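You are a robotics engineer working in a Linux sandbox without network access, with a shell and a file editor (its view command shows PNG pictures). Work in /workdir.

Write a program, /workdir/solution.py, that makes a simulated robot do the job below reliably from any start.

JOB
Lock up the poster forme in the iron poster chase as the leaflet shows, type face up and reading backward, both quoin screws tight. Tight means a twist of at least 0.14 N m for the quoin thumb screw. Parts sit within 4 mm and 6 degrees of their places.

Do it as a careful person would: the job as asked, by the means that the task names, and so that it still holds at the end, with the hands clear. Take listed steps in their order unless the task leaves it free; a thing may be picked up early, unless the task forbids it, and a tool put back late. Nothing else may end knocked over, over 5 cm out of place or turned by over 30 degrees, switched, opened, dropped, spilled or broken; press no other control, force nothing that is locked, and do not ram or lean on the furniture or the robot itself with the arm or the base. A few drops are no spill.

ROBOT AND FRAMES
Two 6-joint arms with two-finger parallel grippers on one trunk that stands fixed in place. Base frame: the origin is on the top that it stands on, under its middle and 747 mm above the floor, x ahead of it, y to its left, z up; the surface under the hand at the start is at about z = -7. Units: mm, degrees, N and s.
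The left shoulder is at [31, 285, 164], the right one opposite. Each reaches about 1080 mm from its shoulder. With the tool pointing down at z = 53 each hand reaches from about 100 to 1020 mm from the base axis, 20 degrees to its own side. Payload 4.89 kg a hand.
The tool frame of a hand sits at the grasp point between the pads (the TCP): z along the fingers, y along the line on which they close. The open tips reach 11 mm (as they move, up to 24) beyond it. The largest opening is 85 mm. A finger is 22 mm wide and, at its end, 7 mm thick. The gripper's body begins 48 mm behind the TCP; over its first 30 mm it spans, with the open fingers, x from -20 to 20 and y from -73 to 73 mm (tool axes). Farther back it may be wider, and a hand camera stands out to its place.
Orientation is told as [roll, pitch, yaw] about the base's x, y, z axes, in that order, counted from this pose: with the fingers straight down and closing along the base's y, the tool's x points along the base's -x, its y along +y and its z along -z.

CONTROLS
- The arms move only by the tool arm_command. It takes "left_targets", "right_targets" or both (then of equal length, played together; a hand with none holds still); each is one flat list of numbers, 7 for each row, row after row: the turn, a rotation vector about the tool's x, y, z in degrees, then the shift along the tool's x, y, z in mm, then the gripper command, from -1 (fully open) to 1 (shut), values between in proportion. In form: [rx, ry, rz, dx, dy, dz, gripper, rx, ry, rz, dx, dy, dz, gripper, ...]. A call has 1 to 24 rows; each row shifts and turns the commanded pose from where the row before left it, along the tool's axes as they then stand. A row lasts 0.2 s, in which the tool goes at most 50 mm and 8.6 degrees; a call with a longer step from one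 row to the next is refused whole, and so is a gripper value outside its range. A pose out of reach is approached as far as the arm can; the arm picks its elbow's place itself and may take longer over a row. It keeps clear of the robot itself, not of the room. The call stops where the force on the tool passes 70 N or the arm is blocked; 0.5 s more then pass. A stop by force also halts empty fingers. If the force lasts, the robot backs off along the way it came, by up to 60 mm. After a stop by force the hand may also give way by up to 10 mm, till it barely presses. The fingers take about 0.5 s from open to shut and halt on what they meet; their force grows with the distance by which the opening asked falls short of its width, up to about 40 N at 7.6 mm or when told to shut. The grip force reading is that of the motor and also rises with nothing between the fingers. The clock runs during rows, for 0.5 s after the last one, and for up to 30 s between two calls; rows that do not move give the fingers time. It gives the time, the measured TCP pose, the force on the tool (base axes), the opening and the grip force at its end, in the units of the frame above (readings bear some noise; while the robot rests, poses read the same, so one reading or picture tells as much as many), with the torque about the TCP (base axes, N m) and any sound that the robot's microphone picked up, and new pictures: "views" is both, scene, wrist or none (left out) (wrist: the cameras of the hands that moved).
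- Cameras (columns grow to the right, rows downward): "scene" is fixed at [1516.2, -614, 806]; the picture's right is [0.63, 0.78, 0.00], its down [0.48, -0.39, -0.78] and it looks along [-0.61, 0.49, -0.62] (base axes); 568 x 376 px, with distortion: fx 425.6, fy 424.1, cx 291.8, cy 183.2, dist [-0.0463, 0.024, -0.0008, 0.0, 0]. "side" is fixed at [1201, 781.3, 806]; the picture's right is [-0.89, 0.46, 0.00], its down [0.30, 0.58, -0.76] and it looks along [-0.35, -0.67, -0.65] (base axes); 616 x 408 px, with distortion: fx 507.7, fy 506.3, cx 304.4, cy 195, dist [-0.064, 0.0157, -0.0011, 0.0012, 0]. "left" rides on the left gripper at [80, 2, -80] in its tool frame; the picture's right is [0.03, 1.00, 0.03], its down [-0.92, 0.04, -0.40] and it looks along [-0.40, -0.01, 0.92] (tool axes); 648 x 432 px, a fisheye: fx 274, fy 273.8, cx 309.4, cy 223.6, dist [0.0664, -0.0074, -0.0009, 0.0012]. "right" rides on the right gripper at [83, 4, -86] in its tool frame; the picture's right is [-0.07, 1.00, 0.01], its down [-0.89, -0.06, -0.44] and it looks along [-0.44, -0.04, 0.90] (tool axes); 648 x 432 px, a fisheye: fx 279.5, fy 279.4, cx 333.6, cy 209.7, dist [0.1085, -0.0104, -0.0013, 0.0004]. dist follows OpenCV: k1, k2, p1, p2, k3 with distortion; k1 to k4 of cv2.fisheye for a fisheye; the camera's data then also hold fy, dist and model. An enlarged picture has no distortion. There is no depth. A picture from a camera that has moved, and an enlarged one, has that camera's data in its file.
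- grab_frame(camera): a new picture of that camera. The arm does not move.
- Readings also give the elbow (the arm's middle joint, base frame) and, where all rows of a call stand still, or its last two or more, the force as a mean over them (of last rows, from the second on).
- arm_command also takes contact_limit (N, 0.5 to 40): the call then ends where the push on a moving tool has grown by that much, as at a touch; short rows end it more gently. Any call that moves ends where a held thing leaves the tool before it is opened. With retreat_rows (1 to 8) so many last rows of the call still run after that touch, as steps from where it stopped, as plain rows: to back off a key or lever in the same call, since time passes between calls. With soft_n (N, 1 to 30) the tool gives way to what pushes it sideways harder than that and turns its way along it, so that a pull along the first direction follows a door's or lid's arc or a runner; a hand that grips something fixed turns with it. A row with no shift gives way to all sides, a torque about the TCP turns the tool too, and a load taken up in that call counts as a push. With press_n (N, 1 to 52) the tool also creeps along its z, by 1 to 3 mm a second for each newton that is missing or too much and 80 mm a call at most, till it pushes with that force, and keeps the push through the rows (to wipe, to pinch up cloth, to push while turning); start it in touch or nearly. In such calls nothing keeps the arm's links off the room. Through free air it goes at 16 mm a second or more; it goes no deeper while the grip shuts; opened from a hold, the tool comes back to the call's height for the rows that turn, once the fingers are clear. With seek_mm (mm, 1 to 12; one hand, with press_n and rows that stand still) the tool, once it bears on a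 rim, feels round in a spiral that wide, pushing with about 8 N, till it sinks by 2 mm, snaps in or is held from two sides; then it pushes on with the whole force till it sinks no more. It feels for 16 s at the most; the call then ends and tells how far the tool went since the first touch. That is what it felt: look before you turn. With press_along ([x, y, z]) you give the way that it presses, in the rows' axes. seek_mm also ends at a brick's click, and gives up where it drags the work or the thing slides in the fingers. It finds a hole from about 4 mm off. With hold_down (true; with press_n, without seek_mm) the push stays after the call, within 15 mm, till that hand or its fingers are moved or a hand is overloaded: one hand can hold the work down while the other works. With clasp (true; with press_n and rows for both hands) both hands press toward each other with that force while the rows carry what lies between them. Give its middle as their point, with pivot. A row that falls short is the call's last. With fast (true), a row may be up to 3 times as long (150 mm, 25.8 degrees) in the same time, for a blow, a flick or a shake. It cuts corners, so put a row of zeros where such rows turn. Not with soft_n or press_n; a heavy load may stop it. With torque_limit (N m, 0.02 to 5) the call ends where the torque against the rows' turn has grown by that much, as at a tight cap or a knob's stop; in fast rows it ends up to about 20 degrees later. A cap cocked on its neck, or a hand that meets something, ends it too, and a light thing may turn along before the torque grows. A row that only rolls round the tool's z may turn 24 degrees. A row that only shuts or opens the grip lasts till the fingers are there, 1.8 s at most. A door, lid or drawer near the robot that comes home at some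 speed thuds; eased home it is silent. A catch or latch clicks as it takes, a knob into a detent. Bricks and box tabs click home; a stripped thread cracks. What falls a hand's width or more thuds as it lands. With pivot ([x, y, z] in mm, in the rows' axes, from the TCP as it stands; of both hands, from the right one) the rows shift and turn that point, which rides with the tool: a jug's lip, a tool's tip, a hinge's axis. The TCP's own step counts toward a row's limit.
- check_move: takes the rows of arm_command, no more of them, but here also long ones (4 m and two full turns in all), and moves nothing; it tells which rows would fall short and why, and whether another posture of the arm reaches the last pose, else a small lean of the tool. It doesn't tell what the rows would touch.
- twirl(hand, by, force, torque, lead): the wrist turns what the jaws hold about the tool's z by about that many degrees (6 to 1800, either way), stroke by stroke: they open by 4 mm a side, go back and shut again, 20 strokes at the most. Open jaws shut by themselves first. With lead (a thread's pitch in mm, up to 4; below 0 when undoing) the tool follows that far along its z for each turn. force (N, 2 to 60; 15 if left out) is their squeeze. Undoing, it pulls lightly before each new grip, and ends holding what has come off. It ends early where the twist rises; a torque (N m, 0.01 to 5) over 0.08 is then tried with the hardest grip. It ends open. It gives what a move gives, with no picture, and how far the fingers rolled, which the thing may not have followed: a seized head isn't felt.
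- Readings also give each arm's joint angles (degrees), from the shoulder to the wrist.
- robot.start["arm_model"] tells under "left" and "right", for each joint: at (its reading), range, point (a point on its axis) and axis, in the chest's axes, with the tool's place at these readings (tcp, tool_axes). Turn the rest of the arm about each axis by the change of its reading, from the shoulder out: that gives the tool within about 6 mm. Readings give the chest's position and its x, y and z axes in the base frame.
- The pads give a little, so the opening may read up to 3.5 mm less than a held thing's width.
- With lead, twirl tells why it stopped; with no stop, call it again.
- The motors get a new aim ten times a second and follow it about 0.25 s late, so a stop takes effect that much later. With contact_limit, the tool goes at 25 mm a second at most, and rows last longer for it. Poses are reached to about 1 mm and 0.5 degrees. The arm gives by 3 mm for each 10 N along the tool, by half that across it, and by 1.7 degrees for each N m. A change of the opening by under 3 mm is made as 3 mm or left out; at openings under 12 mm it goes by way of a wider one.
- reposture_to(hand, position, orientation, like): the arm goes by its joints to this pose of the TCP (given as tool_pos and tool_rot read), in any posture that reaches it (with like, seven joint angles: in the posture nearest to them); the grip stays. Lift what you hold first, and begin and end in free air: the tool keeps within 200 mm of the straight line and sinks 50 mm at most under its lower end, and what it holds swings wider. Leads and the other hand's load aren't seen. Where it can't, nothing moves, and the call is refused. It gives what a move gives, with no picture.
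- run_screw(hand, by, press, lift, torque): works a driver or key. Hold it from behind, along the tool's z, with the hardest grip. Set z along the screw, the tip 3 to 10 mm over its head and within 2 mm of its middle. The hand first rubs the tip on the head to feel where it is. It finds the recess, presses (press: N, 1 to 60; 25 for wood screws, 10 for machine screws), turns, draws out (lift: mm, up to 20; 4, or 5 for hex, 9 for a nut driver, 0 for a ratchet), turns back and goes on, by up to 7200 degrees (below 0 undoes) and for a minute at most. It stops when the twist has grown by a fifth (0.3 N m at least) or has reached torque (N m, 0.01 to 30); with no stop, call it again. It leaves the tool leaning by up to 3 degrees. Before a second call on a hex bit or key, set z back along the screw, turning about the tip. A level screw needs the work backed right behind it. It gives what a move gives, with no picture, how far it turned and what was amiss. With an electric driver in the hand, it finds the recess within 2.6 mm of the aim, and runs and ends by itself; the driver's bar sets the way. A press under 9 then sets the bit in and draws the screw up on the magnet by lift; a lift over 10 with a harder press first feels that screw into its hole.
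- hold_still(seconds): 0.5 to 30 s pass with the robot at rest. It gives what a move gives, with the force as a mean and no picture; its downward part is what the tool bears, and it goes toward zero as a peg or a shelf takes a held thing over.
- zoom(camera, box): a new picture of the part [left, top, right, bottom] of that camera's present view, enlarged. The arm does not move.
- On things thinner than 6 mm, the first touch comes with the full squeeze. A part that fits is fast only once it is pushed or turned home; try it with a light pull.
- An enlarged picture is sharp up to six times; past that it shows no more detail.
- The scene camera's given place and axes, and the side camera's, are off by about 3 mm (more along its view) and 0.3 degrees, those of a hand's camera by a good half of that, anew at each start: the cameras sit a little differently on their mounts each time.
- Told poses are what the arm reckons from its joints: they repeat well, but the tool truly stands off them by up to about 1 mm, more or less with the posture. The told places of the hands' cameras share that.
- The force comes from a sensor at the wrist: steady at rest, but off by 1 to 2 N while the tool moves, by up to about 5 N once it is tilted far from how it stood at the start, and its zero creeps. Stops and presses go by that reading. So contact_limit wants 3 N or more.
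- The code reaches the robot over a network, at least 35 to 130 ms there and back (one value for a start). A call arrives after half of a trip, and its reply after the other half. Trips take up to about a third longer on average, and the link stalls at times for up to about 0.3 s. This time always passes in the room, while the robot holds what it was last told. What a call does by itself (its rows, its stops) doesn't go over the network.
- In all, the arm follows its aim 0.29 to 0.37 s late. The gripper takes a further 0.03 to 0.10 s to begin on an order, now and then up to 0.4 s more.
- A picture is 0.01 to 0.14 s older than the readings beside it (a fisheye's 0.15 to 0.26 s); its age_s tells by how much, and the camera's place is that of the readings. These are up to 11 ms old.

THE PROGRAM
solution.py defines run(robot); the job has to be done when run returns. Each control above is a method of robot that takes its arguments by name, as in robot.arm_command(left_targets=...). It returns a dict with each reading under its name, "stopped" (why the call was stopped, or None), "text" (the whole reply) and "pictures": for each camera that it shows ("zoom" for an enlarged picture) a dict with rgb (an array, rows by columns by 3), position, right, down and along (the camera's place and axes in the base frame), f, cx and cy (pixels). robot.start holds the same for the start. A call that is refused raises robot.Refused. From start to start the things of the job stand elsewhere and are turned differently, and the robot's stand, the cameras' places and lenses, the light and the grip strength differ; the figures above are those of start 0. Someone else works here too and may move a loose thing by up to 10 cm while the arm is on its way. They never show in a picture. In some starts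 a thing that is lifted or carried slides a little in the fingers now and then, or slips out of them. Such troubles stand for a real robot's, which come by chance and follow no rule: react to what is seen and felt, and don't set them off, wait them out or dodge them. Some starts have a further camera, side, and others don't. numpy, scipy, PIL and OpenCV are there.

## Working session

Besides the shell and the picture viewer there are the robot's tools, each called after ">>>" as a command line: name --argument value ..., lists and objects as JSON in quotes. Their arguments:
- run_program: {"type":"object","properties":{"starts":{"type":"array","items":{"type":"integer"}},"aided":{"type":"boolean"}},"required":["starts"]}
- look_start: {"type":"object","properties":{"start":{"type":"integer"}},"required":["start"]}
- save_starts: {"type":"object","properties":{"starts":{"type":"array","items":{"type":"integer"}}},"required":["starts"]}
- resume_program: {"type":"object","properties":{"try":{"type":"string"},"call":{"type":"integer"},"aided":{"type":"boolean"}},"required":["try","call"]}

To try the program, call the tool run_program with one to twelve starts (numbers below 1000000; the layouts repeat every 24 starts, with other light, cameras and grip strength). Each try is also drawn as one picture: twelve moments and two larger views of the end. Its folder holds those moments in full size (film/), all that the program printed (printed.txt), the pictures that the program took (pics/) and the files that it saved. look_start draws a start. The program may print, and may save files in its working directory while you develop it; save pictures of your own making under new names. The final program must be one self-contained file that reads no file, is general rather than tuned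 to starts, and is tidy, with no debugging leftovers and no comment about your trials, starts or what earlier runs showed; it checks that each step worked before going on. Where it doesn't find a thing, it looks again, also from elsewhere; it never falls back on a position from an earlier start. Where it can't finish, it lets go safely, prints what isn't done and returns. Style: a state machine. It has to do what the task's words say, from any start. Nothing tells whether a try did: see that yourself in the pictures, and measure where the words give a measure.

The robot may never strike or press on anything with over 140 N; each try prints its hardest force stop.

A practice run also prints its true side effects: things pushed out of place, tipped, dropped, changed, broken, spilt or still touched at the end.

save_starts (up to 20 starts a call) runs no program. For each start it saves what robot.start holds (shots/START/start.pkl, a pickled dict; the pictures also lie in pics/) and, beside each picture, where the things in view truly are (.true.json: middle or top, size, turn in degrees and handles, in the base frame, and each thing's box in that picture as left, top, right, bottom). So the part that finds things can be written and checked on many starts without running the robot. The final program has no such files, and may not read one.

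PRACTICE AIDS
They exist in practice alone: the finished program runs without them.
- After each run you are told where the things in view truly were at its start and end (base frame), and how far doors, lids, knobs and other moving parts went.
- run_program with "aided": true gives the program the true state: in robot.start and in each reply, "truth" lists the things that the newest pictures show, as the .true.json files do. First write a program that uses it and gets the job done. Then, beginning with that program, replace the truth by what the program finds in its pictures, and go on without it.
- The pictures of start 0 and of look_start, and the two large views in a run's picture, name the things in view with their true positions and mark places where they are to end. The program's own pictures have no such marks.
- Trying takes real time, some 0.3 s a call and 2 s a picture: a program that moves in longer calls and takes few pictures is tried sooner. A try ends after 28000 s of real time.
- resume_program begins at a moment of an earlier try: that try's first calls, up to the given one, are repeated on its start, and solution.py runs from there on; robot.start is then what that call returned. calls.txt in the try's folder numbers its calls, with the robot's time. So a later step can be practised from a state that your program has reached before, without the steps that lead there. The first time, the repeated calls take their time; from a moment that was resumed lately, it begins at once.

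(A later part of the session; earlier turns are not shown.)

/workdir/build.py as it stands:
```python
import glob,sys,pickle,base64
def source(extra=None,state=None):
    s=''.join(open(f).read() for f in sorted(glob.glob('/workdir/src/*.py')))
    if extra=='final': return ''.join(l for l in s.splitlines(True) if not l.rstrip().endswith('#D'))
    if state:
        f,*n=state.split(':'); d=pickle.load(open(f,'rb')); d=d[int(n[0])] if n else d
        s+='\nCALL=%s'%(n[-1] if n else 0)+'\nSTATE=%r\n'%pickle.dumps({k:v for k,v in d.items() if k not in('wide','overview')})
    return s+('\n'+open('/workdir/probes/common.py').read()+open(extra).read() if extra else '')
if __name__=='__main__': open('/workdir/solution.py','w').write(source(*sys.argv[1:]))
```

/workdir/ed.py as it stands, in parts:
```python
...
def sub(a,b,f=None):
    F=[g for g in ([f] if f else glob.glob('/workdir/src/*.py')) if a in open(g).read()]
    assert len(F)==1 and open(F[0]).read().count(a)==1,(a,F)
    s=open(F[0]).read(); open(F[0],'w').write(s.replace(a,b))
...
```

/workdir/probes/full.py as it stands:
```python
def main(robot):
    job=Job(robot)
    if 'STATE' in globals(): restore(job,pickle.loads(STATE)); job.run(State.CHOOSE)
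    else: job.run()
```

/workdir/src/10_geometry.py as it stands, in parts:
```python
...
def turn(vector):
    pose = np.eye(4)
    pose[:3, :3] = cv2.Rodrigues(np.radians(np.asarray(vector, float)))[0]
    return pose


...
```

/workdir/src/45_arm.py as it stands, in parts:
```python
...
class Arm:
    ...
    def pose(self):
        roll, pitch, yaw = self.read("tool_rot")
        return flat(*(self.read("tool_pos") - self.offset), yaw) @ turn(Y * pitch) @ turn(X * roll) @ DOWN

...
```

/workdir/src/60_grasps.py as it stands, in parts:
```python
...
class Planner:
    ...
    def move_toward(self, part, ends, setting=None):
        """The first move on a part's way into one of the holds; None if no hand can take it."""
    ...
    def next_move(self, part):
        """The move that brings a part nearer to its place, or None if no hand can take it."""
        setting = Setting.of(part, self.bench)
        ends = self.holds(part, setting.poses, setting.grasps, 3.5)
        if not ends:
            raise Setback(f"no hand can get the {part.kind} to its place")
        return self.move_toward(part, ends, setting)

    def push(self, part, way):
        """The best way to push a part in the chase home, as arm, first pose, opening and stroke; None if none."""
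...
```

```bash
cd /workdir && cat src/70_skills.py src/20_models.py
```

```text
# ----------------------------------------------------------------------------
# Handling a part: taking it, putting it down, pushing it, screwing it tight
# ----------------------------------------------------------------------------
TIGHT, TWIST = 0.14, 0.22


class Hands:
    def __init__(self, planner):
        self.planner, self.rig, self.bench = planner, planner.rig, planner.bench

    def look_at(self, arm, part, play=5.0):
        """Find a part closely from where the hand is; if it isn't where it was, it is forgotten."""
        view = self.rig.look(arm, surroundings(part, part.pose))
        if self.bench.shows(view, part) and not self.bench.confirm([view], part, play):
            raise Setback(f"the {part.name} is not where it was")

    def pick(self, arm, part, grasp):
        self.rig.go(arm, shift(Z * HOVER) @ part.pose @ grasp.pose, min(grasp.width + 35, WIDE))
        expected = part.pose
        self.look_at(arm, part)
        if norm(turn_between(expected, part.pose)) > 30:
            raise Setback(f"the {part.name} lies the other way round", 0.3)
        spare = next((spare for spare in ((10, 7, 5) if any(grasp.lean) else (18, 12, 8, 5))
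                      if self.planner.costs(arm, part, [part.pose], [grasp], spare + 1, 2)[0, 0] < np.inf), None)
        if spare is None:
            raise Setback(f"there is no room round the {part.name}")
        tool = part.pose @ grasp.pose
        arm.asked = grasp.width + spare
        across = (part.pose @ grasp.squared.pose)[:3, 1]
        arm.settle(shift(unit(Z - across[2] * across) * (np.ptp(part.hull.points(1e3)[:, 2]) + 6)) @ tool, 0.7)
        if arm.feel_to(tool, 5, 4):
            raise Setback(f"the fingers met something beside the {part.name}")
        self.shut(arm, part, grasp, tool @ inverse(grasp.squared.pose))
        arm.slide(Z * HOVER, 14)
        self.study_hold(arm)

    def shut(self, arm, part, grasp, pose):
        """Shut the jaws on a part that is at this pose between them."""
        arm.grip(grasp.width + 3)
        arm.grip(grasp.width - 10)
        print('  grip',f([grasp.width,arm.opening,arm.read('finger_force')]),'err',f(arm.pose[:3,3]-(pose@grasp.squared.pose)[:3,3]),'F',f(arm.force),'lean',f(norm(np.array(grasp.lean,float)),0))#D
        if not -4.5 < arm.opening - grasp.width < 2 + norm(np.array(grasp.lean)) / 6:
            raise Setback(f"the jaws did not shut on the {part.name}")
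        arm.held, arm.hold = part, inverse(arm.pose) @ pose
        arm.gripped, part.home = min(arm.opening, grasp.width), False

    def study_hold(self, arm):
        """See how the part lies in the jaws; tells whether the picture shows that."""
        part, pads = arm.held, shift(Z * (tip_reach(arm.opening) - PAD_DEPTH))
        view = self.rig.look(arm, surroundings(part, arm.pose @ arm.hold), at_load=True)
        shape, tries = part.shape.at(inverse(pads) @ arm.hold), []
        overhangs = norm(shape.hull.pose[:3, 3]) > 22
        guesses = [(1, 0.08, 0), (3, 0, 0), (7, 0, 0)] + [(7, -0.05, -16), (7, -0.05, 16)] * bool(overhangs)
        for play, bonus, pitch in guesses:
            moved = arm.pose @ pads @ turn(Y * pitch)
            rough, fine = dict(x=play, z=0.8 * play), dict(x=0.7, y=0.7)
            if overhangs:
                rough.update(ry=1.3 * play)
            if part.kind != "screw":
                fine.update(ry=1, rx=1, rz=1.5)
            for spans in (rough, fine):
                moved, _, support = fit([view], shape, moved, spans)
            tries.append((support + bonus, inverse(arm.pose) @ moved @ inverse(pads) @ arm.hold))
        dump('hold',view,part,arm.pose@pads,inverse(pads)@arm.hold); before=arm.hold#D
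        support, hold = max(tries, key=first)
        d=inverse(pads)@hold@inverse(before)@pads; print('  hold',f(d[:3,3]),'r',f(turn_between(np.eye(4),d)),f([t[0] for t in tries],2))#D
        if support > 0.4:
            arm.hold = hold
        return support > 0.4

    def let_go(self, arm, spare=5.0):
        part, arm.held = arm.held, None
        part.pose = self.bench.settled(part, arm.pose @ arm.hold)
        arm.grip(arm.opening + spare)
        arm.slide(Z * HOVER, 10)

    def carry_over(self, arm, goal, height=HOVER, exactly=True):
        """Bring the held part over a pose, allowing for how it lies in the jaws."""
        above = shift(Z * height) @ goal
        self.rig.go(arm, above @ inverse(arm.hold))
        if not self.study_hold(arm) and exactly:
            raise Setback(f"the {arm.held.name} lies askew in the jaws")
        self.rig.make_sure_of_room(arm, [above, goal] @ inverse(arm.hold))
        arm.settle(above @ inverse(arm.hold))

    def lower(self, arm, goal, beyond=3.0):
        """Lower the held part until it bears; returns how far it stayed over its goal."""
        def height():
            return (arm.pose @ arm.hold)[2, 3] - goal[2, 3]

        if not arm.feel_to(shift(Z * 3) @ goal @ inverse(arm.hold), 4, 4):
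            arm.feel(Z * -(height() + beyond), 3, 1.2)
        print('  lowered',f(height()),'off',f(carry(inverse(goal),(arm.pose@arm.hold)[:3,3])),'F',f(arm.force))#D
        return height()

    def put_aside(self, move):
        self.carry_over(move.arm, move.goal, exactly=False)
        height = self.lower(move.arm, move.goal)
        if height > 13:
            raise Setback(f"something is in the way of the {move.part.name}")
        self.let_go(move.arm, 12)
        if height > 6:
            self.look_at(move.arm, move.part)

    def hand_over(self, move):
        giver, part, taker, grasp = move.arm, move.part, move.onward.arm, move.onward.grasp
        self.carry_over(giver, move.goal, 0, exactly=False)
        pose = giver.pose @ giver.hold
        taker.asked = grasp.width + 20
        self.rig.drive(taker, taker.linkage.postures(pose @ grasp.pose @ shift(Z * -STANDOFF))[0])
        if taker.feel_to(pose @ grasp.pose, 4, 4):
            taker.straight(taker.pose @ shift(Z * -STANDOFF))
            raise Setback(f"the {taker.name} hand did not get round the {part.name}")
        self.shut(taker, part, grasp, pose)
        giver.held = None
        giver.grip(giver.opening + 20)
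        giver.straight(giver.pose @ shift(Z * -STANDOFF))
        self.study_hold(taker)

    def put_in(self, move):
        arm, part, setting = move.arm, move.part, move.setting
        for nudge in setting.nudges:
            goal = shift(part.place[:3, :2] @ nudge) @ move.goal
            self.carry_over(arm, goal, HOVER - setting.drop)
            if not (arm.feel_to(goal @ inverse(arm.hold)) if setting.drop else self.lower(arm, goal) > 5):
                break
            arm.slide(Z * 20)
        else:
            raise Setback(f"the {part.name} does not go down into the chase")
        if setting.slid:
            arm.slide(Z * 1.0)
            arm.feel(part.place[:3, 0] * -(5 + nudge[0]), 3, 1.0)
            print('  slid',f(carry(inverse(part.place),(arm.pose@arm.hold)[:3,3])),'F',f(arm.force))#D
        self.let_go(arm)
        self.look_at(arm, part, 3)

    def seat(self, move):
        """Stand a screw in its boss, where it sinks as far as the thread."""
        arm, part = move.arm, move.part
        self.carry_over(arm, move.goal, 14)
        if self.lower(arm, move.goal, 10) > -5:
            arm.play([arm.pose] * 3, press_n=4, seek_mm=3, press_along=(-arm.pose[2, :3]).tolist())
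        sunk = carry(inverse(part.place), (arm.pose @ arm.hold)[:3, 3])
        print('  sunk',f(sunk))#D
        if not -11 < sunk[2] < -4.5 or norm(sunk[:2]) > 6:
            raise Setback("the screw did not enter its hole")
        self.let_go(arm, 12)
        part.pose = part.place @ shift(Z * -self.bench.scale * FREE_DEPTH)
        self.look_at(arm, part, 3)

    def tighten(self, part, quoin):
        """Slide a quoin home by its screw, run the screw down, and try it with more than the twist asked for."""
        for tilts in ((0,), (-2.5, 2.5)):
            holds = self.planner.holds(part, [part.pose], head_grasps(part, range(0, 180, 15), tilts), margin=1)
            if holds:
                break
        else:
            raise Setback("no hand can get over the screw")
        _, arm, grasp, _ = holds[0]
        self.rig.go(arm, shift(Z * HOVER) @ part.pose @ grasp.pose, grasp.width + 25)
        self.look_at(arm, part, 3)
        aim, start = part.pose @ grasp.pose, part.pose
        arm.asked = grasp.width + 10
        arm.settle(shift(Z * 16) @ aim)
        if arm.feel_to(aim):
            raise Setback("the fingers met something beside the screw")
        way = quoin.place[:3, 0] * (quoin.place[:3, 0] @ (quoin.place - start)[:3, 3])
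        if norm(way) > 2:
            arm.grip(grasp.width - 10)
            arm.feel(way, 6, 1.0)
            arm.grip(grasp.width + 10)
            start = shift(way) @ start
        quoin.pose = quoin.place
        for count in range(1, 7):
            reply = arm.call("twirl", hand=arm.name, by=720, torque=TWIST, lead=self.bench.scale * PITCH)
            print('  twirl',reply['stopped'],reply.get('fingers rolled'),f((arm.pose-aim)[:3,3]),arm.opening)#D
            depth = min(2 * PITCH * count, STEM + (start - part.place)[2, 3] / self.bench.scale)
            part.pose = shift(Z * -self.bench.scale * depth) @ start
            arm.asked = grasp.width + 10
            arm.slide((part.pose @ grasp.pose - arm.pose)[:3, 3])
            if reply["stopped"] and self.bears_twist(arm, grasp.width):
                part.pose, part.home = shift(Z * (part.place[2, 3] - self.bench.scale * STEM - start[2, 3])) @ start, True
                break
        arm.slide(Z * HOVER)
        if not part.home:
            raise Setback("the screw does not come tight")

    def bears_twist(self, arm, width):
        """Whether the screw between the jaws resists a twist safely over the one that counts as tight."""
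        def twist():
            return np.mean([arm.call("hold_still", seconds=0.5)[f"{arm.name}_moment"][2] for _ in range(2)])

        slack, found = twist(), 0.0
        arm.grip(width - 10)
        for _ in range(14 * (arm.opening > width - 4.5)):
            arm.play([arm.pose @ turn(Z * 1.0)])
            found = twist() - slack
            print('  twist',f(found,3),f(arm.posture[5]),arm.opening)#D
            if found > (TIGHT + TWIST) / 2:
                break
        arm.grip(width + 10)
        return found > (TIGHT + TWIST) / 2

    def push(self, part, way, short, arm, pose, opening, length):
        """Push a part in the chase until it bears, or until it is `short` of its place."""
        self.rig.go(arm, shift(Z * HOVER) @ pose, opening)
        arm.settle(shift(Z * 24) @ pose, 0.6)
        if arm.feel_to(pose, 4, 3):
            raise Setback(f"the fingers met something behind the {part.name}")
        start = arm.pose
        touched = arm.feel(way * (length - short if short else length + 3), 6, 1.6)
        print('  pushed',touched,'open',opening,f([length,way@(arm.pose-start)[:3,3]]),'F',f(arm.force))#D
        part.pose = shift(way * (way @ (part.place - part.pose)[:3, 3] - short)) @ part.pose
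        part.home = touched or not short
        arm.slide(way * -min(way @ (arm.pose - start)[:3, 3], 7), 4)
        arm.slide(Z * HOVER)
        arm.grip(60)
        self.look_at(arm, part, 3)

    def drag(self, part, arm, pose, way):
        """Draw a part a little way with the finger tips on its top."""
        self.rig.go(arm, shift(Z * HOVER) @ pose, 0.0)
        arm.settle(shift(Z * 12) @ pose, 0.6)
        arm.feel(Z * -17, 3, 1.0)
        pressing = dict(press_n=6, press_along=(-arm.pose[2, :3]).tolist())
        arm.play([shift(max(share, 0) * way) @ arm.pose for share in np.linspace(-0.4, 1, 15)], **pressing)
        print('  dragged',f((arm.pose-pose)[:3,3]),'F',f(arm.force))#D
        part.pose = shift(way) @ part.pose
        arm.slide(Z * HOVER)
        arm.grip(60)
        self.look_at(arm, part)

    def sweep(self, stroke):
        """Make a stroke with the rake or the shut fingers; where the part has gone is then to be seen."""
        arm, part, start = stroke.arm, stroke.part, stroke.start
        if arm.held:
            rake = start @ arm.hold
            self.carry_over(arm, rake, exactly=False)
            start = rake @ inverse(arm.hold)
        else:
            self.rig.go(arm, shift(Z * HOVER) @ start, 0.0)
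        expected = part.middle
        self.look_at(arm, part)
        start = shift(part.middle - expected) @ start
        if arm.feel_to(start, 3, 4):
            raise Setback(f"something is in the way beside the {part.name}")
        arm.feel(stroke.way, 10, 5)
        print('  swept',part.kind,arm.name,arm.held and arm.held.kind,f([stroke.gain,norm(stroke.way)],0),'err',f(arm.pose[:3,3]-start[:3,3]-stroke.way),'to',f([*stroke.end[:2,3],heading(stroke.end[:,0])],0))#D
        arm.slide(unit(stroke.way) * -6, 4)
        part.pose = stroke.end
        part.forget()
        arm.slide(Z * HOVER)
# ----------------------------------------------------------------------------
# Shapes of the things, at their nominal size; z = 0 is where they stand
# ----------------------------------------------------------------------------
class Shape:
    """Solid boxes, and points along the edges that show in a picture.

    The last edges may have `sides`: directions from which alone they show.
    """

    def __init__(self, solids, edges, sides=()):
        self.solids, self.edges = solids, np.array(edges, float)
        self.sides = np.vstack([np.zeros((len(edges) - len(sides), 3)), np.reshape(sides, (-1, 3))])
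        weights = np.minimum(norm(self.edges[:, 1] - self.edges[:, 0]), 50)
        ends = np.cumsum(weights)
        along = (np.arange(300) + 0.5) * ends[-1] / 300
        which = np.searchsorted(ends, along)
        spans = self.edges[which, 1] - self.edges[which, 0]
        self.tangents, self.facings = unit(spans), self.sides[which]
        self.points = self.edges[which, 1] - spans * ((ends[which] - along) / weights[which])[:, None]
        self.hull = Box.between(self.edges.min((0, 1)), self.edges.max((0, 1)))
        self.size = 2 * self.hull.half

    def scaled(self, scale):
        solids = [Box(shift((scale - 1) * box.pose[:3, 3]) @ box.pose, scale * box.half) for box in self.solids]
        return Shape(solids, scale * self.edges, self.sides)

    def at(self, pose):
        return Shape([box.at(pose) for box in self.solids], carry(pose, self.edges), self.sides @ pose[:3, :3].T)

    def upper_half(self):
        return Shape(self.solids, self.edges[self.edges[..., 2].min(1) > self.hull.pose[2, 3] - 1])


def loop(corners):
    return list(zip(corners, np.roll(corners, -1, 0)))


def rectangle(length, width, z, y=0.0):
    return loop(np.array([[-1, -1, 0], [1, -1, 0], [1, 1, 0], [-1, 1, 0]]) * [length / 2, width / 2, 0] + [0, y, z])


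def circle(radius, z):
    return loop([radius * toward(angle) + z * Z for angle in range(0, 360, 10)])


def drum(radius, bottom, top):
    return [Box.standing(1.88 * radius, 0.6 * radius, bottom, top).at(turn(Z * yaw)) for yaw in range(0, 180, 36)]


def boxy(*boxes, solids=(), edges=()):
    return Shape([*boxes, *solids], [*(edge for box in boxes for edge in box.edges()), *edges])


BODY, SHOULDER, TYPE_HIGH = 50.0, 20.0, 23.3
WIDTHS = dict(T=29.1, N=33.2, I=16.8, R=31.0, P=30.0, E=33.5, L=32.0, A=39.0, S=35.6)
GLYPHS = dict(
    T=[[-12.5, 23, -12.5, 14.2, -5.7, 14.2, -5.7, -23, 5.7, -23, 5.7, 14.2, 12.5, 14.2, 12.5, 23]],
    N=[[-14.6, 23, -14.6, -23, -3.1, -23, 2.9, -0.2, 2.9, -23, 14.6, -23, 14.6, 23, 2.4, 23, -3.1, 1.2, -3.1, 23]],
    I=[[-6.4, 23, -6.4, -23, 6.4, -23, 6.4, 23]],
    R=[[13.5, 23, -6.1, 23, -10.1, 21.6, -12.5, 18.5, -13.5, 13.5, -13.4, 6.3, -11.7, 2.8, -8.6, 1.1, -11.6, -0.5,
        -12.8, -3.7, -12.8, -23, -1.9, -23, -1.9, -3.2, -0.2, -2, 2.3, -2, 2.3, -23, 13.5, -23],
       [2.3, 14.6, -1.5, 14.6, -2.7, 13.3, -2.6, 7.7, -1.3, 6.2, 2.3, 6]],
    P=[[13, 23, -2.4, 23, -7.1, 22.1, -10.7, 19.2, -12.9, 13.9, -13, 5.3, -11, -1.5, -6.3, -4.6, 2.5, -5, 2.5, -23,
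        13, -23], [2.5, 14.7, -1, 14.4, -2.4, 12, -2.4, 6.4, -1.1, 3.9, 2.5, 3.4]],
    E=[[14.8, 23, -13.9, 23, -13.9, 14.2, 0.2, 14.2, 0.2, 5.2, -13.3, 5.2, -13.3, -3.5, 0.2, -3.5, 0.2, -14.1,
        -14.8, -14.1, -14.8, -23, 14.8, -23]],
    L=[[14, 23, 0.1, 23, 0.1, -15.2, -14, -15.2, -14, -23, 14, -23]],
    A=[[11.1, 23, -11.3, 23, -17.5, -23, -5.1, -23, -4.1, -15.6, 3.8, -15.6, 4.7, -23, 17.5, -23],
       [0, 17.6, 2.9, -8.2, -3.1, -8.2]],
    S=[[0.4, 23.2, -8.2, 21.9, -12.7, 18.9, -14.9, 14.4, -15.4, 9.7, -2.3, 9.7, -2.3, 14, 0.4, 15.1, 3.7, 13.4,
        2.5, 9.9, -8.6, 2.3, -13.2, -1.3, -15.8, -6.4, -15.6, -13.7, -12.8, -19.3, -7.6, -22.3, -0.1, -23.1,
        8, -21.9, 12.6, -19.4, 15.4, -14.6, 15.8, -5.7, 3.1, -5.7, 2.9, -13.4, 0.2, -15, -3.1, -13.6, -2.8, -8.4,
        -0.5, -5.3, 9.6, 1.7, 13.5, 4.9, 15.7, 9.9, 15.4, 15.2, 12.5, 19.8, 7.6, 22.3]])
LOW, BOSS_RADIUS, BOSS_TOP = 16.0, 7.5, 24.0
HEAD_RADIUS, STEM, SCREW_TOP, FREE_DEPTH, PITCH = 12.4, 13.5, 27.0, 6.9, 1.0
INSIDE, WALL, PLATE, PLATE_THICKNESS = np.array([179.6, 169.3]), 18.0, np.array([249.2, 234.8]), 12.0
CARD_WIDTH, CARD_DEPTH, CARD_SLANT, CARD_LEAN = 420.0, 194.0, 303.5, 30.2


def letter(name):
    """A letter's body, with the outline of its relief: the foot of its near walls and the top of its far ones."""
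    body, edges, sides = Box.standing(WIDTHS[name], BODY, 0, SHOULDER), [], []
    for index, flat_list in enumerate(GLYPHS[name]):
        outline = np.reshape(flat_list, (-1, 2)).astype(np.float32)
        sense = np.sign(cv2.contourArea(outline, oriented=True)) * (-1 if index else 1)
        for z, side in ((SHOULDER, sense), (TYPE_HIGH, -sense)):
            for one, other in loop(np.insert(outline, 2, z, 1)):
                edges.append((one, other))
                sides.append(side * np.cross(other - one, Z))
    return Shape([body], [*body.edges(), *edges], sides)


def chase():
    """The chase with its clamps, from the middle of its bed: x to the leaflet's right, y to the head."""
    (a, b), outside = INSIDE / 2, INSIDE + 2 * WALL
    walls = [Box.between([side * a, -b - WALL, 0], [side * (a + WALL), b + WALL, LOW]) for side in (-1, 1)]
    walls += [Box.between([-a, side * b, 0], [a, side * (b + WALL), LOW]) for side in (-1, 1)]
    walls += [Box.between([side * (a + WALL), y - 11, 0], [side * (a + WALL + 16), y + 11, 14])
              for side in (-1, 1) for y in (-60, 60)]
    edges = [*rectangle(*(INSIDE + 0.1), 1.3), *rectangle(*(INSIDE + 0.7), LOW), *rectangle(*(outside - 0.5), LOW),
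             *rectangle(*PLATE, 0)]
    return Shape([*walls, Box.standing(*PLATE, -PLATE_THICKNESS, 0)], edges)


def card():
    """A standing card, from the middle of its lower edge; it leans toward x."""
    face = Box.standing(0.5, CARD_WIDTH, 0, CARD_SLANT).at(shift(3.5 * Z) @ turn(Y * CARD_LEAN))
    foot = Box.standing(CARD_DEPTH, CARD_WIDTH, 0, 3.5).at(shift(X * CARD_DEPTH / 2))
    struts = [Box.between([-40, y - 4, 0], [0, y + 4, 200]).at(shift(X * CARD_DEPTH) @ turn(Y * -24))
              for y in (-126, 126)]
    edges = loop(face.points(1e3)[[0, 1, 3, 2]]) + loop(foot.points(1e3)[[3, 7, 5, 1]])[:3]
    return Shape([face, foot, *struts], edges)


SHAPES = {
    **{name: letter(name) for name in GLYPHS},
    "beech stick": boxy(Box.standing(141.2, 17, 0, LOW)),
    "side stick": boxy(Box.standing(167.3, 16, 0, LOW)),
    "rule": boxy(Box.standing(141.2, 12, 0, SHOULDER), edges=rectangle(141.2, 4, TYPE_HIGH)[1::2]),
    "quoin": boxy(Box.standing(140, 20, 0, LOW), solids=drum(BOSS_RADIUS, LOW, BOSS_TOP),
                  edges=circle(BOSS_RADIUS, BOSS_TOP) + circle(3.35, BOSS_TOP)),
    "screw": Shape([*drum(HEAD_RADIUS, STEM, SCREW_TOP), Box.standing(4, 4, 0, STEM)],
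                   circle(HEAD_RADIUS, SCREW_TOP) + circle(HEAD_RADIUS, STEM) + circle(3, 0)
                   + [([x, 0, STEM], [x, 0, SCREW_TOP]) for x in (-HEAD_RADIUS, HEAD_RADIUS)]
                   + [([x, 0, 0], [x, 0, STEM]) for x in (-3, 3)]),
    "block": boxy(Box.standing(93.5, 35.6, 0, 21)),
}
CHASE, CARD = chase(), card()

# The turns that lay a thing on each face on which it can rest, upright first
FACES = {
    **{name: [0 * X, 90 * Y, -90 * Y, 180 * Y, 90 * X, -90 * X] for name in GLYPHS},
    "beech stick": [0 * X], "side stick": [0 * X], "rule": [0 * X, 90 * X], "quoin": [0 * X, 90 * X],
    "screw": [0 * X, 55 * X, 90 * X, 180 * X], "block": [0 * X, 90 * X],
}
# The least and the most redness and yellowness of each material
TINTS = {
    "black ink": [(-0.2, -0.2), (0.22, 0.2)], "red ink": [(0.25, -0.2), (2, 0.3)], "wood": [(-0.1, 0.12), (0.5, 1)],
    "beech stick": [(-0.08, 0.03), (0.2, 0.28)], "side stick": [(0.3, -0.2), (2, 0.3)],
    "rule": [(-0.1, 0.17), (0.5, 2)], "quoin": [(-0.4, -0.4), (0.1, 0.06)],
    "screw": [(-0.05, 0.12), (0.6, 2)], "block": [(-0.08, 0.05), (0.3, 0.5)],
}
```

```bash
cd /workdir && cat src/36_parts.py src/48_bench.py; cat t_top.py
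```

```text
# ----------------------------------------------------------------------------
# Finding the loose parts
# ----------------------------------------------------------------------------
BELIEVABLE, CLEAR = 0.55, 0.75


@dataclass(eq=False)
class Part:
    kind: str
    shape: Shape
    pose: np.ndarray = None
    place: np.ndarray = None
    last_seen: np.ndarray = None
    lead: float = 0.0   # how much better it has looked this way round than the other
    home: bool = False  # pushed until it bore, or screwed tight

    @property
    def name(self):
        return f"letter {self.kind}" if self.kind in GLYPHS else self.kind

    @property
    def hull(self):
        return self.shape.hull.at(self.pose)

    @property
    def middle(self):
        return self.hull.pose[:3, 3]

    @property
    def rest(self):
        return max(self.rests(), key=lambda rest: rest[2, :3] @ self.pose[2, :3])

    def forget(self):
        self.last_seen, self.pose, self.home = self.middle, None, False

    def near_place(self, distance, angle):
        if self.pose is None or self.pose[2, 2] < 0.99:
            return False
        period = 360 if self.kind in GLYPHS and self.kind != "I" else 180
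        askew = abs(wrap(heading(self.pose[:, 0]) - heading(self.place[:, 0]), period))
        x, y, z = (self.pose - self.place)[:3, 3]
        return np.hypot(x, y) < distance and z < 3 and (askew < angle or self.kind == "screw")

    def boxes(self, pose=None):
        """The room that it takes up at a pose, or where it lies."""
        boxes = [self.shape.hull]
        if self.kind == "quoin":
            boss = 2 * BOSS_RADIUS * self.shape.size[2] / BOSS_TOP
            boxes = [self.shape.solids[0], Box.standing(boss, boss, 0, self.shape.size[2])]
        elif self.kind == "screw":
            width, _, height = self.shape.size
            boxes = [Box.standing(width, width, height * STEM / SCREW_TOP, height), self.shape.solids[-1]]
        return [box.at(self.pose if pose is None else pose) for box in boxes]

    def rests(self):
        """Its poses when it lies on each of its faces, over the origin."""
        rests = []
        for face in FACES[self.kind]:
            middle = carry(turn(face), self.shape.hull.pose[:3, 3])
            rests.append(shift([*-middle[:2], -carry(turn(face), self.shape.edges)[..., 2].min()]) @ turn(face))
        return rests


def inked(part, points):
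    """Which points of a letter, in its own frame, lie on its printing face."""
    scale = part.shape.size[1] / BODY
    outlines = [scale * np.reshape(flat_list, (-1, 2)) for flat_list in GLYPHS[part.kind]]
    return np.array([sum(cv2.pointPolygonTest(np.float32(outline), (x, y), False) > 0 for outline in outlines) == 1
                     for x, y, _ in points.tolist()])


def colour_doubt(views, part, pose):
    """How badly the colours on top of a part at this pose suit it; 0 if they suit it well."""
    up = max((X, -X, Y, -Y, Z, -Z), key=lambda axis: axis @ pose[2, :3])
    face_up = part.kind in GLYPHS and up[2] > 0
    box = part.shape.hull if face_up else part.shape.solids[0]
    points = box.grown(np.where(up, 0, -1.5)).points(2.5)
    points = points[points @ up > (points @ up).max() - 0.1]
    ink, placed, doubts = inked(part, points) if face_up else None, carry(pose, points), []
    for view in views:
        seen = view.sees(placed)
        if seen.mean() > 0.6:
            colours = view.colours(view.project(placed[seen]))
            tints = -np.diff(colours, axis=1) / (colours.mean(1, keepdims=True) + 20)
            material, doubt = part.kind if part.kind in TINTS else "wood", 0.0
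            if face_up:
                material = "red ink" if part.kind in "SALE" else "black ink"
                likeness = -unit(tints[:, 1] - tints[:, 1].mean()) @ unit(ink[seen] - ink[seen].mean())
                tints, doubt = tints[ink[seen]], 0.5 * max(0, 0.75 - likeness) * (part.kind != "I")
            elif material == "wood":
                doubt = max(0, np.ptp(np.percentile(tints[:, 1], [15, 85])) - 0.1)
            tint = np.median(tints, 0)
            doubts.append(doubt + 2 * np.abs(tint - np.clip(tint, *TINTS[material])).sum())
    return min(doubts, default=0.2)


def weigh(views, part, rest, stand, play=3.0, screens=()):
    """Fit a part that rests near a level pose; returns its score and its pose."""
    shape = part.shape.at(rest)
    swing = np.degrees(play / norm(shape.hull.half[:2]))
    for share in (1, 0.35):
        spans = dict(x=share * play, y=share * play, rz=share * swing)
        if part.kind == "screw" and abs(rest[2, 2]) > 0.9:
            del spans["rz"]
        stand, _, support = fit(views, shape, stand, spans, screens)
    return support - colour_doubt(views, part, stand @ rest), stand @ rest


def weigh_perched(views, part, pose, play, screens=()):
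    """Fit a part that may lie raised and tilted on other things; returns its score and its pose."""
    for share in (1, 0.6, 0.3):
        frame = flat(*carry(pose, part.shape.hull.pose[:3, 3]), heading(pose[:, np.abs(pose[2, :2]).argmin()]))
        shape, reach = part.shape.at(inverse(frame) @ pose), share * play
        rx, ry, rz = np.degrees(reach / np.maximum([*shape.hull.half[1::-1], norm(shape.hull.half[:2])], 25))
        level, upright = dict(x=reach, y=reach, rz=rz), dict(z=1.5 * reach, rx=1.3 * rx, ry=1.3 * ry)
        for spans, spreads in ((upright, level), (level, upright)):
            frame, _, support = fit(views, shape, frame, spans, screens, **spreads)
        pose = frame @ shape.solids[0].pose @ inverse(part.shape.solids[0].pose)
    return support - colour_doubt(views, part, pose), pose


def sightings(chart, part, z, count, toppled, allowed=True):
    """Scored poses at which the part may lie, the best first."""
    found = []
    for rest in part.rests()[:None if toppled else 1]:
        for stand in chart.search(part.shape.at(rest).upper_half(), z, count, allowed=allowed):
            for spin in (0, 180) if part.kind in GLYPHS or rest[2, 2] < 0.9 else (0,):
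                score, pose = weigh(chart.views, part, rest, stand @ turn(Z * spin), 3 * chart.step)
                found.append((score - (0.06 if part.kind == "screw" else 0.14) * (rest[2, 2] < 0.9), pose))
    return sorted(found, key=lambda one: -one[0])


def find_perched(chart, part, z, taken):
    """The pose at which a part lies on or against the boxes that stand on a top of height z, or None."""
    def meets(pose, margin):
        return any(part.boxes(pose)[0].grown(margin).meets(box) for box in taken)

    def best(found, count, overlap):
        ranked = (pose for _, pose in sorted(found, key=first, reverse=True))
        return itertools.islice((pose for pose in ranked if meets(pose, overlap) and not meets(pose, -overlap)), count)

    found = []
    for rest, height in itertools.product(part.rests(), z + np.arange(4, 40, 8)):
        top = part.shape.at(rest).upper_half()
        allowed = chart.outside([box.grown(-3) for box in taken if box.points(1e4)[:, 2].max() > height + 6])
        for tilt in map(turn, np.array([0 * X, X, -X, Y, -Y]) * [28, min(28, 1200 / top.size[0]), 0]):
            for stand in chart.search(top.at(tilt), height, 2, allowed=allowed):
                found.append(weigh(chart.views, part, tilt @ rest, stand, 4))
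    for count, play in ((30, 5), (6, 3)):
        found = [weigh_perched(chart.views, part, pose, play) for pose in best(found, count, play + 2)]
    print('  perches',f(sorted(o[0] for o in found),2))#D
    return next(best([one for one in found if one[0] > CLEAR - 0.07], 1, 3), None)


def identify(chart, parts, z, taken, toppled, within=True):
    """Give poses to as many of the parts as the chart shows outside the boxes that are taken."""
    taken = list(taken)
    for _ in range(4):
        missing = {part.kind: part for part in parts if part.pose is None}
        allowed = chart.outside([box.grown(-3) for box in taken]) & within
        offers = [(score, kind, pose) for kind, part in missing.items()
                  for score, pose in sightings(chart, part, z, 4, kind in toppled, allowed) if score > BELIEVABLE]
        before = len(taken)
        for _, kind, pose in sorted(offers, key=lambda offer: -offer[0]):
            part = next((part for part in parts if part.kind == kind and part.pose is None), None)
            if part and not any(part.boxes(pose)[0].grown(-4).meets(box) for box in taken):
                part.pose = pose
                taken.append(part.hull)
        if len(taken) == before:
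            break


# ----------------------------------------------------------------------------
# What is known of the things on the bench
# ----------------------------------------------------------------------------
FORME = [["beech stick"], "TNIRP", ["rule"], "ELAS", ["beech stick"], ["quoin"]]
PLAY, WITHIN_A_PUSH = 0.1, 25.0


class Bench:
    def __init__(self):
        self.chase, self.scale = np.eye(4), 1.0
        self.cards, self.parts = [], []
        self.extent = np.empty((0, 2))
        self.step = 0  # the index of the first part that is not in its place

    @property
    def top(self):
        return self.chase[2, 3] - self.scale * PLATE_THICKNESS

    @property
    def plate(self):
        """The room over the chase's plate."""
        return Box.standing(*self.scale * PLATE, -PLATE_THICKNESS, 60).at(self.chase)

    def lay_out(self):
        """List the parts in the leaflet's order, each with its place in the chase."""
        self.parts = []
        (left, head), rows = self.scale * INSIDE / 2 * [-1, 1], []

        def add(kind, x, y, z=0.0, yaw=0.0):
            self.parts.append(Part(kind, SHAPES[kind].scaled(self.scale), place=self.chase @ flat(x, y, z, yaw)))

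        for row in FORME:
            right = left
            for kind in row:
                width, depth, _ = self.scale * SHAPES[kind].size + PLAY
                rows.append((kind, right + width / 2, head - depth / 2))
                right += width
            head -= depth
        right = left + self.scale * SHAPES["rule"].size[0] + 4 * PLAY
        stick, quoin = (self.scale * SHAPES[kind].size[1] for kind in ("side stick", "quoin"))
        bosses = [(rows[-1][1] + 1.2, (head + depth - self.scale * INSIDE[1] / 2) / 2), ((right + stick - left) / 2, 0)]
        for entry in rows[:-1]:
            add(*entry)
        add("side stick", right + stick / 2, 0, yaw=90)
        add("quoin", *bosses[0])
        add("quoin", *bosses[1], yaw=90)
        for boss in bosses:
            add("screw", *boss, self.scale * BOSS_TOP)
        self.parts.append(Part("block", SHAPES["block"]))

    @property
    def steps(self):
        return [part for part in self.parts if part.place is not None]

    def locks(self):
        """For the foot and the side: the stick, the quoin behind it and the quoin's screw."""
        return [self.steps[-6::2], self.steps[-5::2]]

    def screens(self):
        return [one.solids[0] for one in self.cards]

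    def tall(self):
        """The cards and their struts; the leaflet, which leans away from the chase, needs more room above it."""
        boxes = []
        for face, _, *struts in (one.solids for one in self.cards):
            extra = 13.5 * Z * (face.pose[:3, 2] @ self.chase[:3, 1] > 0)
            boxes += [Box(face.pose @ shift(extra), face.half + extra), *struts]
        return boxes

    def fixtures(self):
        """The chase, the cards' feet, and the space behind the cards, where other work lies."""
        behind = Box.between([-450, 335, -20], [450, 650, 150])
        feet = [one.solids[1].at(shift(Z * (self.top + 2 - one.solids[1].pose[2, 3]))) for one in self.cards]
        return [*(box.at(self.chase) for box in (*CHASE.scaled(self.scale).solids, behind)), *feet]

    def note_extent(self):
        """The bench's top reaches at least as far as things have been seen to lie on it."""
        boxes = [CHASE.solids[-1].at(self.chase), *(one.solids[1] for one in self.cards)]
        corners = [box.points(1e4)[:, :2] for box in (*boxes, *(part.hull for part in self.lying()))]
        corners = np.vstack([self.extent, *corners])
        self.extent = np.array([corners.min(0), corners.max(0)])

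    def supports(self, points):
        """Which points are known to lie over the bench."""
        return ((points[..., :2] > self.extent[0]) & (points[..., :2] < self.extent[1])).all(-1)

    def in_chase(self, points):
        return (np.abs(carry(inverse(self.chase), points)[..., :2]) < self.scale * INSIDE / 2).all(-1)

    def ground(self, points):
        """The height of the bench, the chase's bed or the type that is set, under each point."""
        heights = np.where(self.in_chase(points), self.chase[2, 3], self.top)
        for part in self.lying(self.parts[self.step:]):
            if part.kind in (*GLYPHS, "rule"):
                over = part.hull.grown(1e3 * Z).distance(points) < 2
                heights = np.where(over, part.pose[2, 3] + part.shape.size[2], heights)
        return heights

    def settled(self, part, pose):
        """The pose in which a part comes to lie when it is let go."""
        part = Part(part.kind, part.shape, pose)
        stand = pose @ inverse(part.rest)
        return flat(*part.middle[:2], self.ground(part.middle), heading(stand[:, 0])) @ part.rest

    def neighbours(self, part):
        return [box.grown(-0.7) for box in self.low([part]) if box.distance(part.middle) < 110]

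    def shows(self, view, part, share=0.3):
        """Whether enough of a part's top is in sight."""
        return view.sees(carry(part.pose @ inverse(part.rest), part.shape.at(part.rest).upper_half().points)).mean() > share

    def confirm(self, views, part, play):
        """Refine a part's pose by the views, or forget it if they don't bear it out."""
        rest, near = part.rest, self.neighbours(part)
        score, pose = weigh(views, part, rest, part.pose @ inverse(rest), play, near)
        for wider in (8, 15):
            if score < CLEAR:
                rival, moved = weigh(views, part, rest, part.pose @ inverse(rest), wider, near)
                if rival > max(score + 0.05, BELIEVABLE):
                    score, pose = rival, moved
        dump('see',views[-1],part,part.pose,[(b.pose,b.half) for b in near])#D
        if part.kind in ("N", "S") and not self.in_chase(part.middle):
            rival, spun = weigh(views, part, rest, pose @ inverse(rest) @ turn(Z * 180), 1, near)
            part.lead += score - rival
            print('  lead',f([score,rival,part.lead],2))#D
            if part.lead < 0:
                score, pose, part.lead = rival, spun, -part.lead
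        print('  see',part.kind,f(score,2),'moved',f((pose-part.pose)[:2,3]),f(turn_between(part.pose,pose)[2]),'at',f(carry(inverse(part.place),pose[:3,3])[:2]) if part.place is not None else '')#D
        if score > BELIEVABLE - 0.1:
            part.pose = pose
        else:
            part.forget()
        return part.pose is not None

    def take_stock(self, views, spot, held):
        """Check the parts that the views show round a spot, and look there for those that are lost."""
        for part in self.lying(held):
            clear = [view for view in views if self.shows(view, part, 0.9)]
            if clear and not self.in_chase(part.middle) and norm(part.middle - spot) < 170:
                self.confirm(clear, part, 5)
        chart = Chart(views, spot - 230, spot + 230, 1.5)
        identify(chart, self.parts, self.top, self.low(held), FACES)
        bed = self.chase[2, 3]
        taken = [box for box in self.low(held) if box.pose[2, 3] > bed]
        identify(chart, self.parts, bed, taken, FACES, self.in_chase(chart.points(bed)))
        chart = Chart(views, spot - 170, spot + 170, 1.5)
        for part in self.steps:
            if part.pose is None and part.last_seen is not None and len(views) > 1:
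                part.pose = find_perched(chart, part, self.top, self.low(held))

    def check_forme(self, views):
        """Refine the poses of the parts in the chase; two views also show if one rides on its neighbours."""
        for part in self.lying():
            if self.in_chase(part.middle) and self.confirm(views, part, 3) and len(views) > 1 and part.kind != "screw":
                near, rest = self.neighbours(part), part.rest
                level = weigh(views, part, rest, part.pose @ inverse(rest), 1, near)[0]
                score, pose = weigh_perched(views, part, part.pose, 5, near)
                if score>level+0.06 and abs(pose[2,3]-part.pose[2,3])>2: print('  rides?',part.kind,f([level,score],2),f(pose[2,3]-part.pose[2,3]),f(norm(views[0].eye-views[1].eye),0))#D
                if score > max(level + 0.1, CLEAR) and pose[2, 3] > part.pose[2, 3] + 5:
                    part.pose = pose

    def lying(self, without=()):
        return [part for part in self.parts if part.pose is not None and part not in without]

    def loose(self, without=()):
        """The parts of the forme that have not been brought to their places yet."""
        done = [part for index, part in enumerate(self.steps)
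                if part.near_place(WITHIN_A_PUSH if index <= self.step else 6, 8)]
        return [part for part in self.lying([*without, *done]) if part.place is not None]

    def low(self, without=()):
        return [*self.fixtures(), *(box for part in self.lying(without) for box in part.boxes())]


from off import *
import off
from multiprocessing import Pool
cv2.setNumThreads(1)
def one(s):
    job=world(s%24); b=job.bench; rng=np.random.default_rng(s); P=job.planner; out=[]; t0=time.time()
    i=int(rng.choice([1,2,3,3,4,5,6,7,8,9,10,13,14,15,16])); b.step=i; p=b.parts[i]
    for q in b.parts[:i]: q.pose=q.place
    R=p.rests(); k=int(rng.integers(1,len(R)))
    for _ in range(300):
        T=flat(*carry(b.chase,[rng.uniform(-400,400),rng.uniform(-200,100),0])[:2],b.top,rng.uniform(0,360))@R[k]
        if b.supports(T[:3,3]) and not any(p.shape.hull.grown(2).at(T).meets(x) for x in b.low([p])+BASES) and P.in_reach(p,T): break
    p.pose=T; job.part=p
    for _ in range(7):
        try: job.plan()
        except Setback as e: out.append(str(e)); break
        m=job.move
        if m.onward: out.append('H'); m=m.onward
        if m.goal is None:
            a=m.arm; a.held,a.hold,a.gripped=p,inverse(m.grasp.pose),m.grasp.width; m=P.lay_down(a); a.held=None
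        if m.setting: out.append('in'); break
        m.part.pose=m.goal; out.append(m.arm.name[0]+(str(np.argmax([r[2,:3]@p.pose[2,:3] for r in R])) if m.part is p else '*'))
    return f'{s}:{p.kind[:2]}{k} {",".join(out)} {time.time()-t0:.0f}s'+('' if out[-1]=='in' else ' FAIL\n')
with Pool(2) as P:
    for r in P.imap(one,[int(a) for a in sys.argv[1:]] or range(72)): print(r,end='; ',flush=True)
```

```bash
cd /workdir && cat ed.py && cat > e.py <<'EOF'
from ed import *
sub('''        return self.move_toward(part, ends, setting)

    def push(''','''        if part.kind != "screw" or part.pose[2, 2] > -0.9:
            return self.move_toward(part, ends, setting)
        for _ in range(12):  # a screw on its head can be tipped to any side
            part.pose = part.pose @ turn(Z * 150)
            move = self.move_toward(part, ends, setting)
            if move:
                return move
        return None

    def push(''')
EOF
python e.py && export OMP_NUM_THREADS=1 OPENBLAS_NUM_THREADS=1 && python build.py probes/full.py && time python t_top.py 13 15 55 66
```

```text
import glob
def sub(a,b,f=None):
    F=[g for g in ([f] if f else glob.glob('/workdir/src/*.py')) if a in open(g).read()]
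    assert len(F)==1 and open(F[0]).read().count(a)==1,(a,F)
    s=open(F[0]).read(); open(F[0],'w').write(s.replace(a,b))
def cut(a,z,b):
    F=[g for g in glob.glob('/workdir/src/*.py') if a in open(g).read()]
    assert len(F)==1 and open(F[0]).read().count(a)==1,(a,F)
    s=open(F[0]).read(); i=s.index(a); j=s.index(z,i+1) if z else len(s); open(F[0],'w').write(s[:i]+b+s[j:])
13:sc3 l2,l0,in 4s; 15:sc3 l2,in 2s; 55:sc3 l2,l0,in 5s; 66:sc3 no hand can take the screw 7s FAIL
; 
real	0m10.892s
user	0m17.666s
sys	0m0.224s
```

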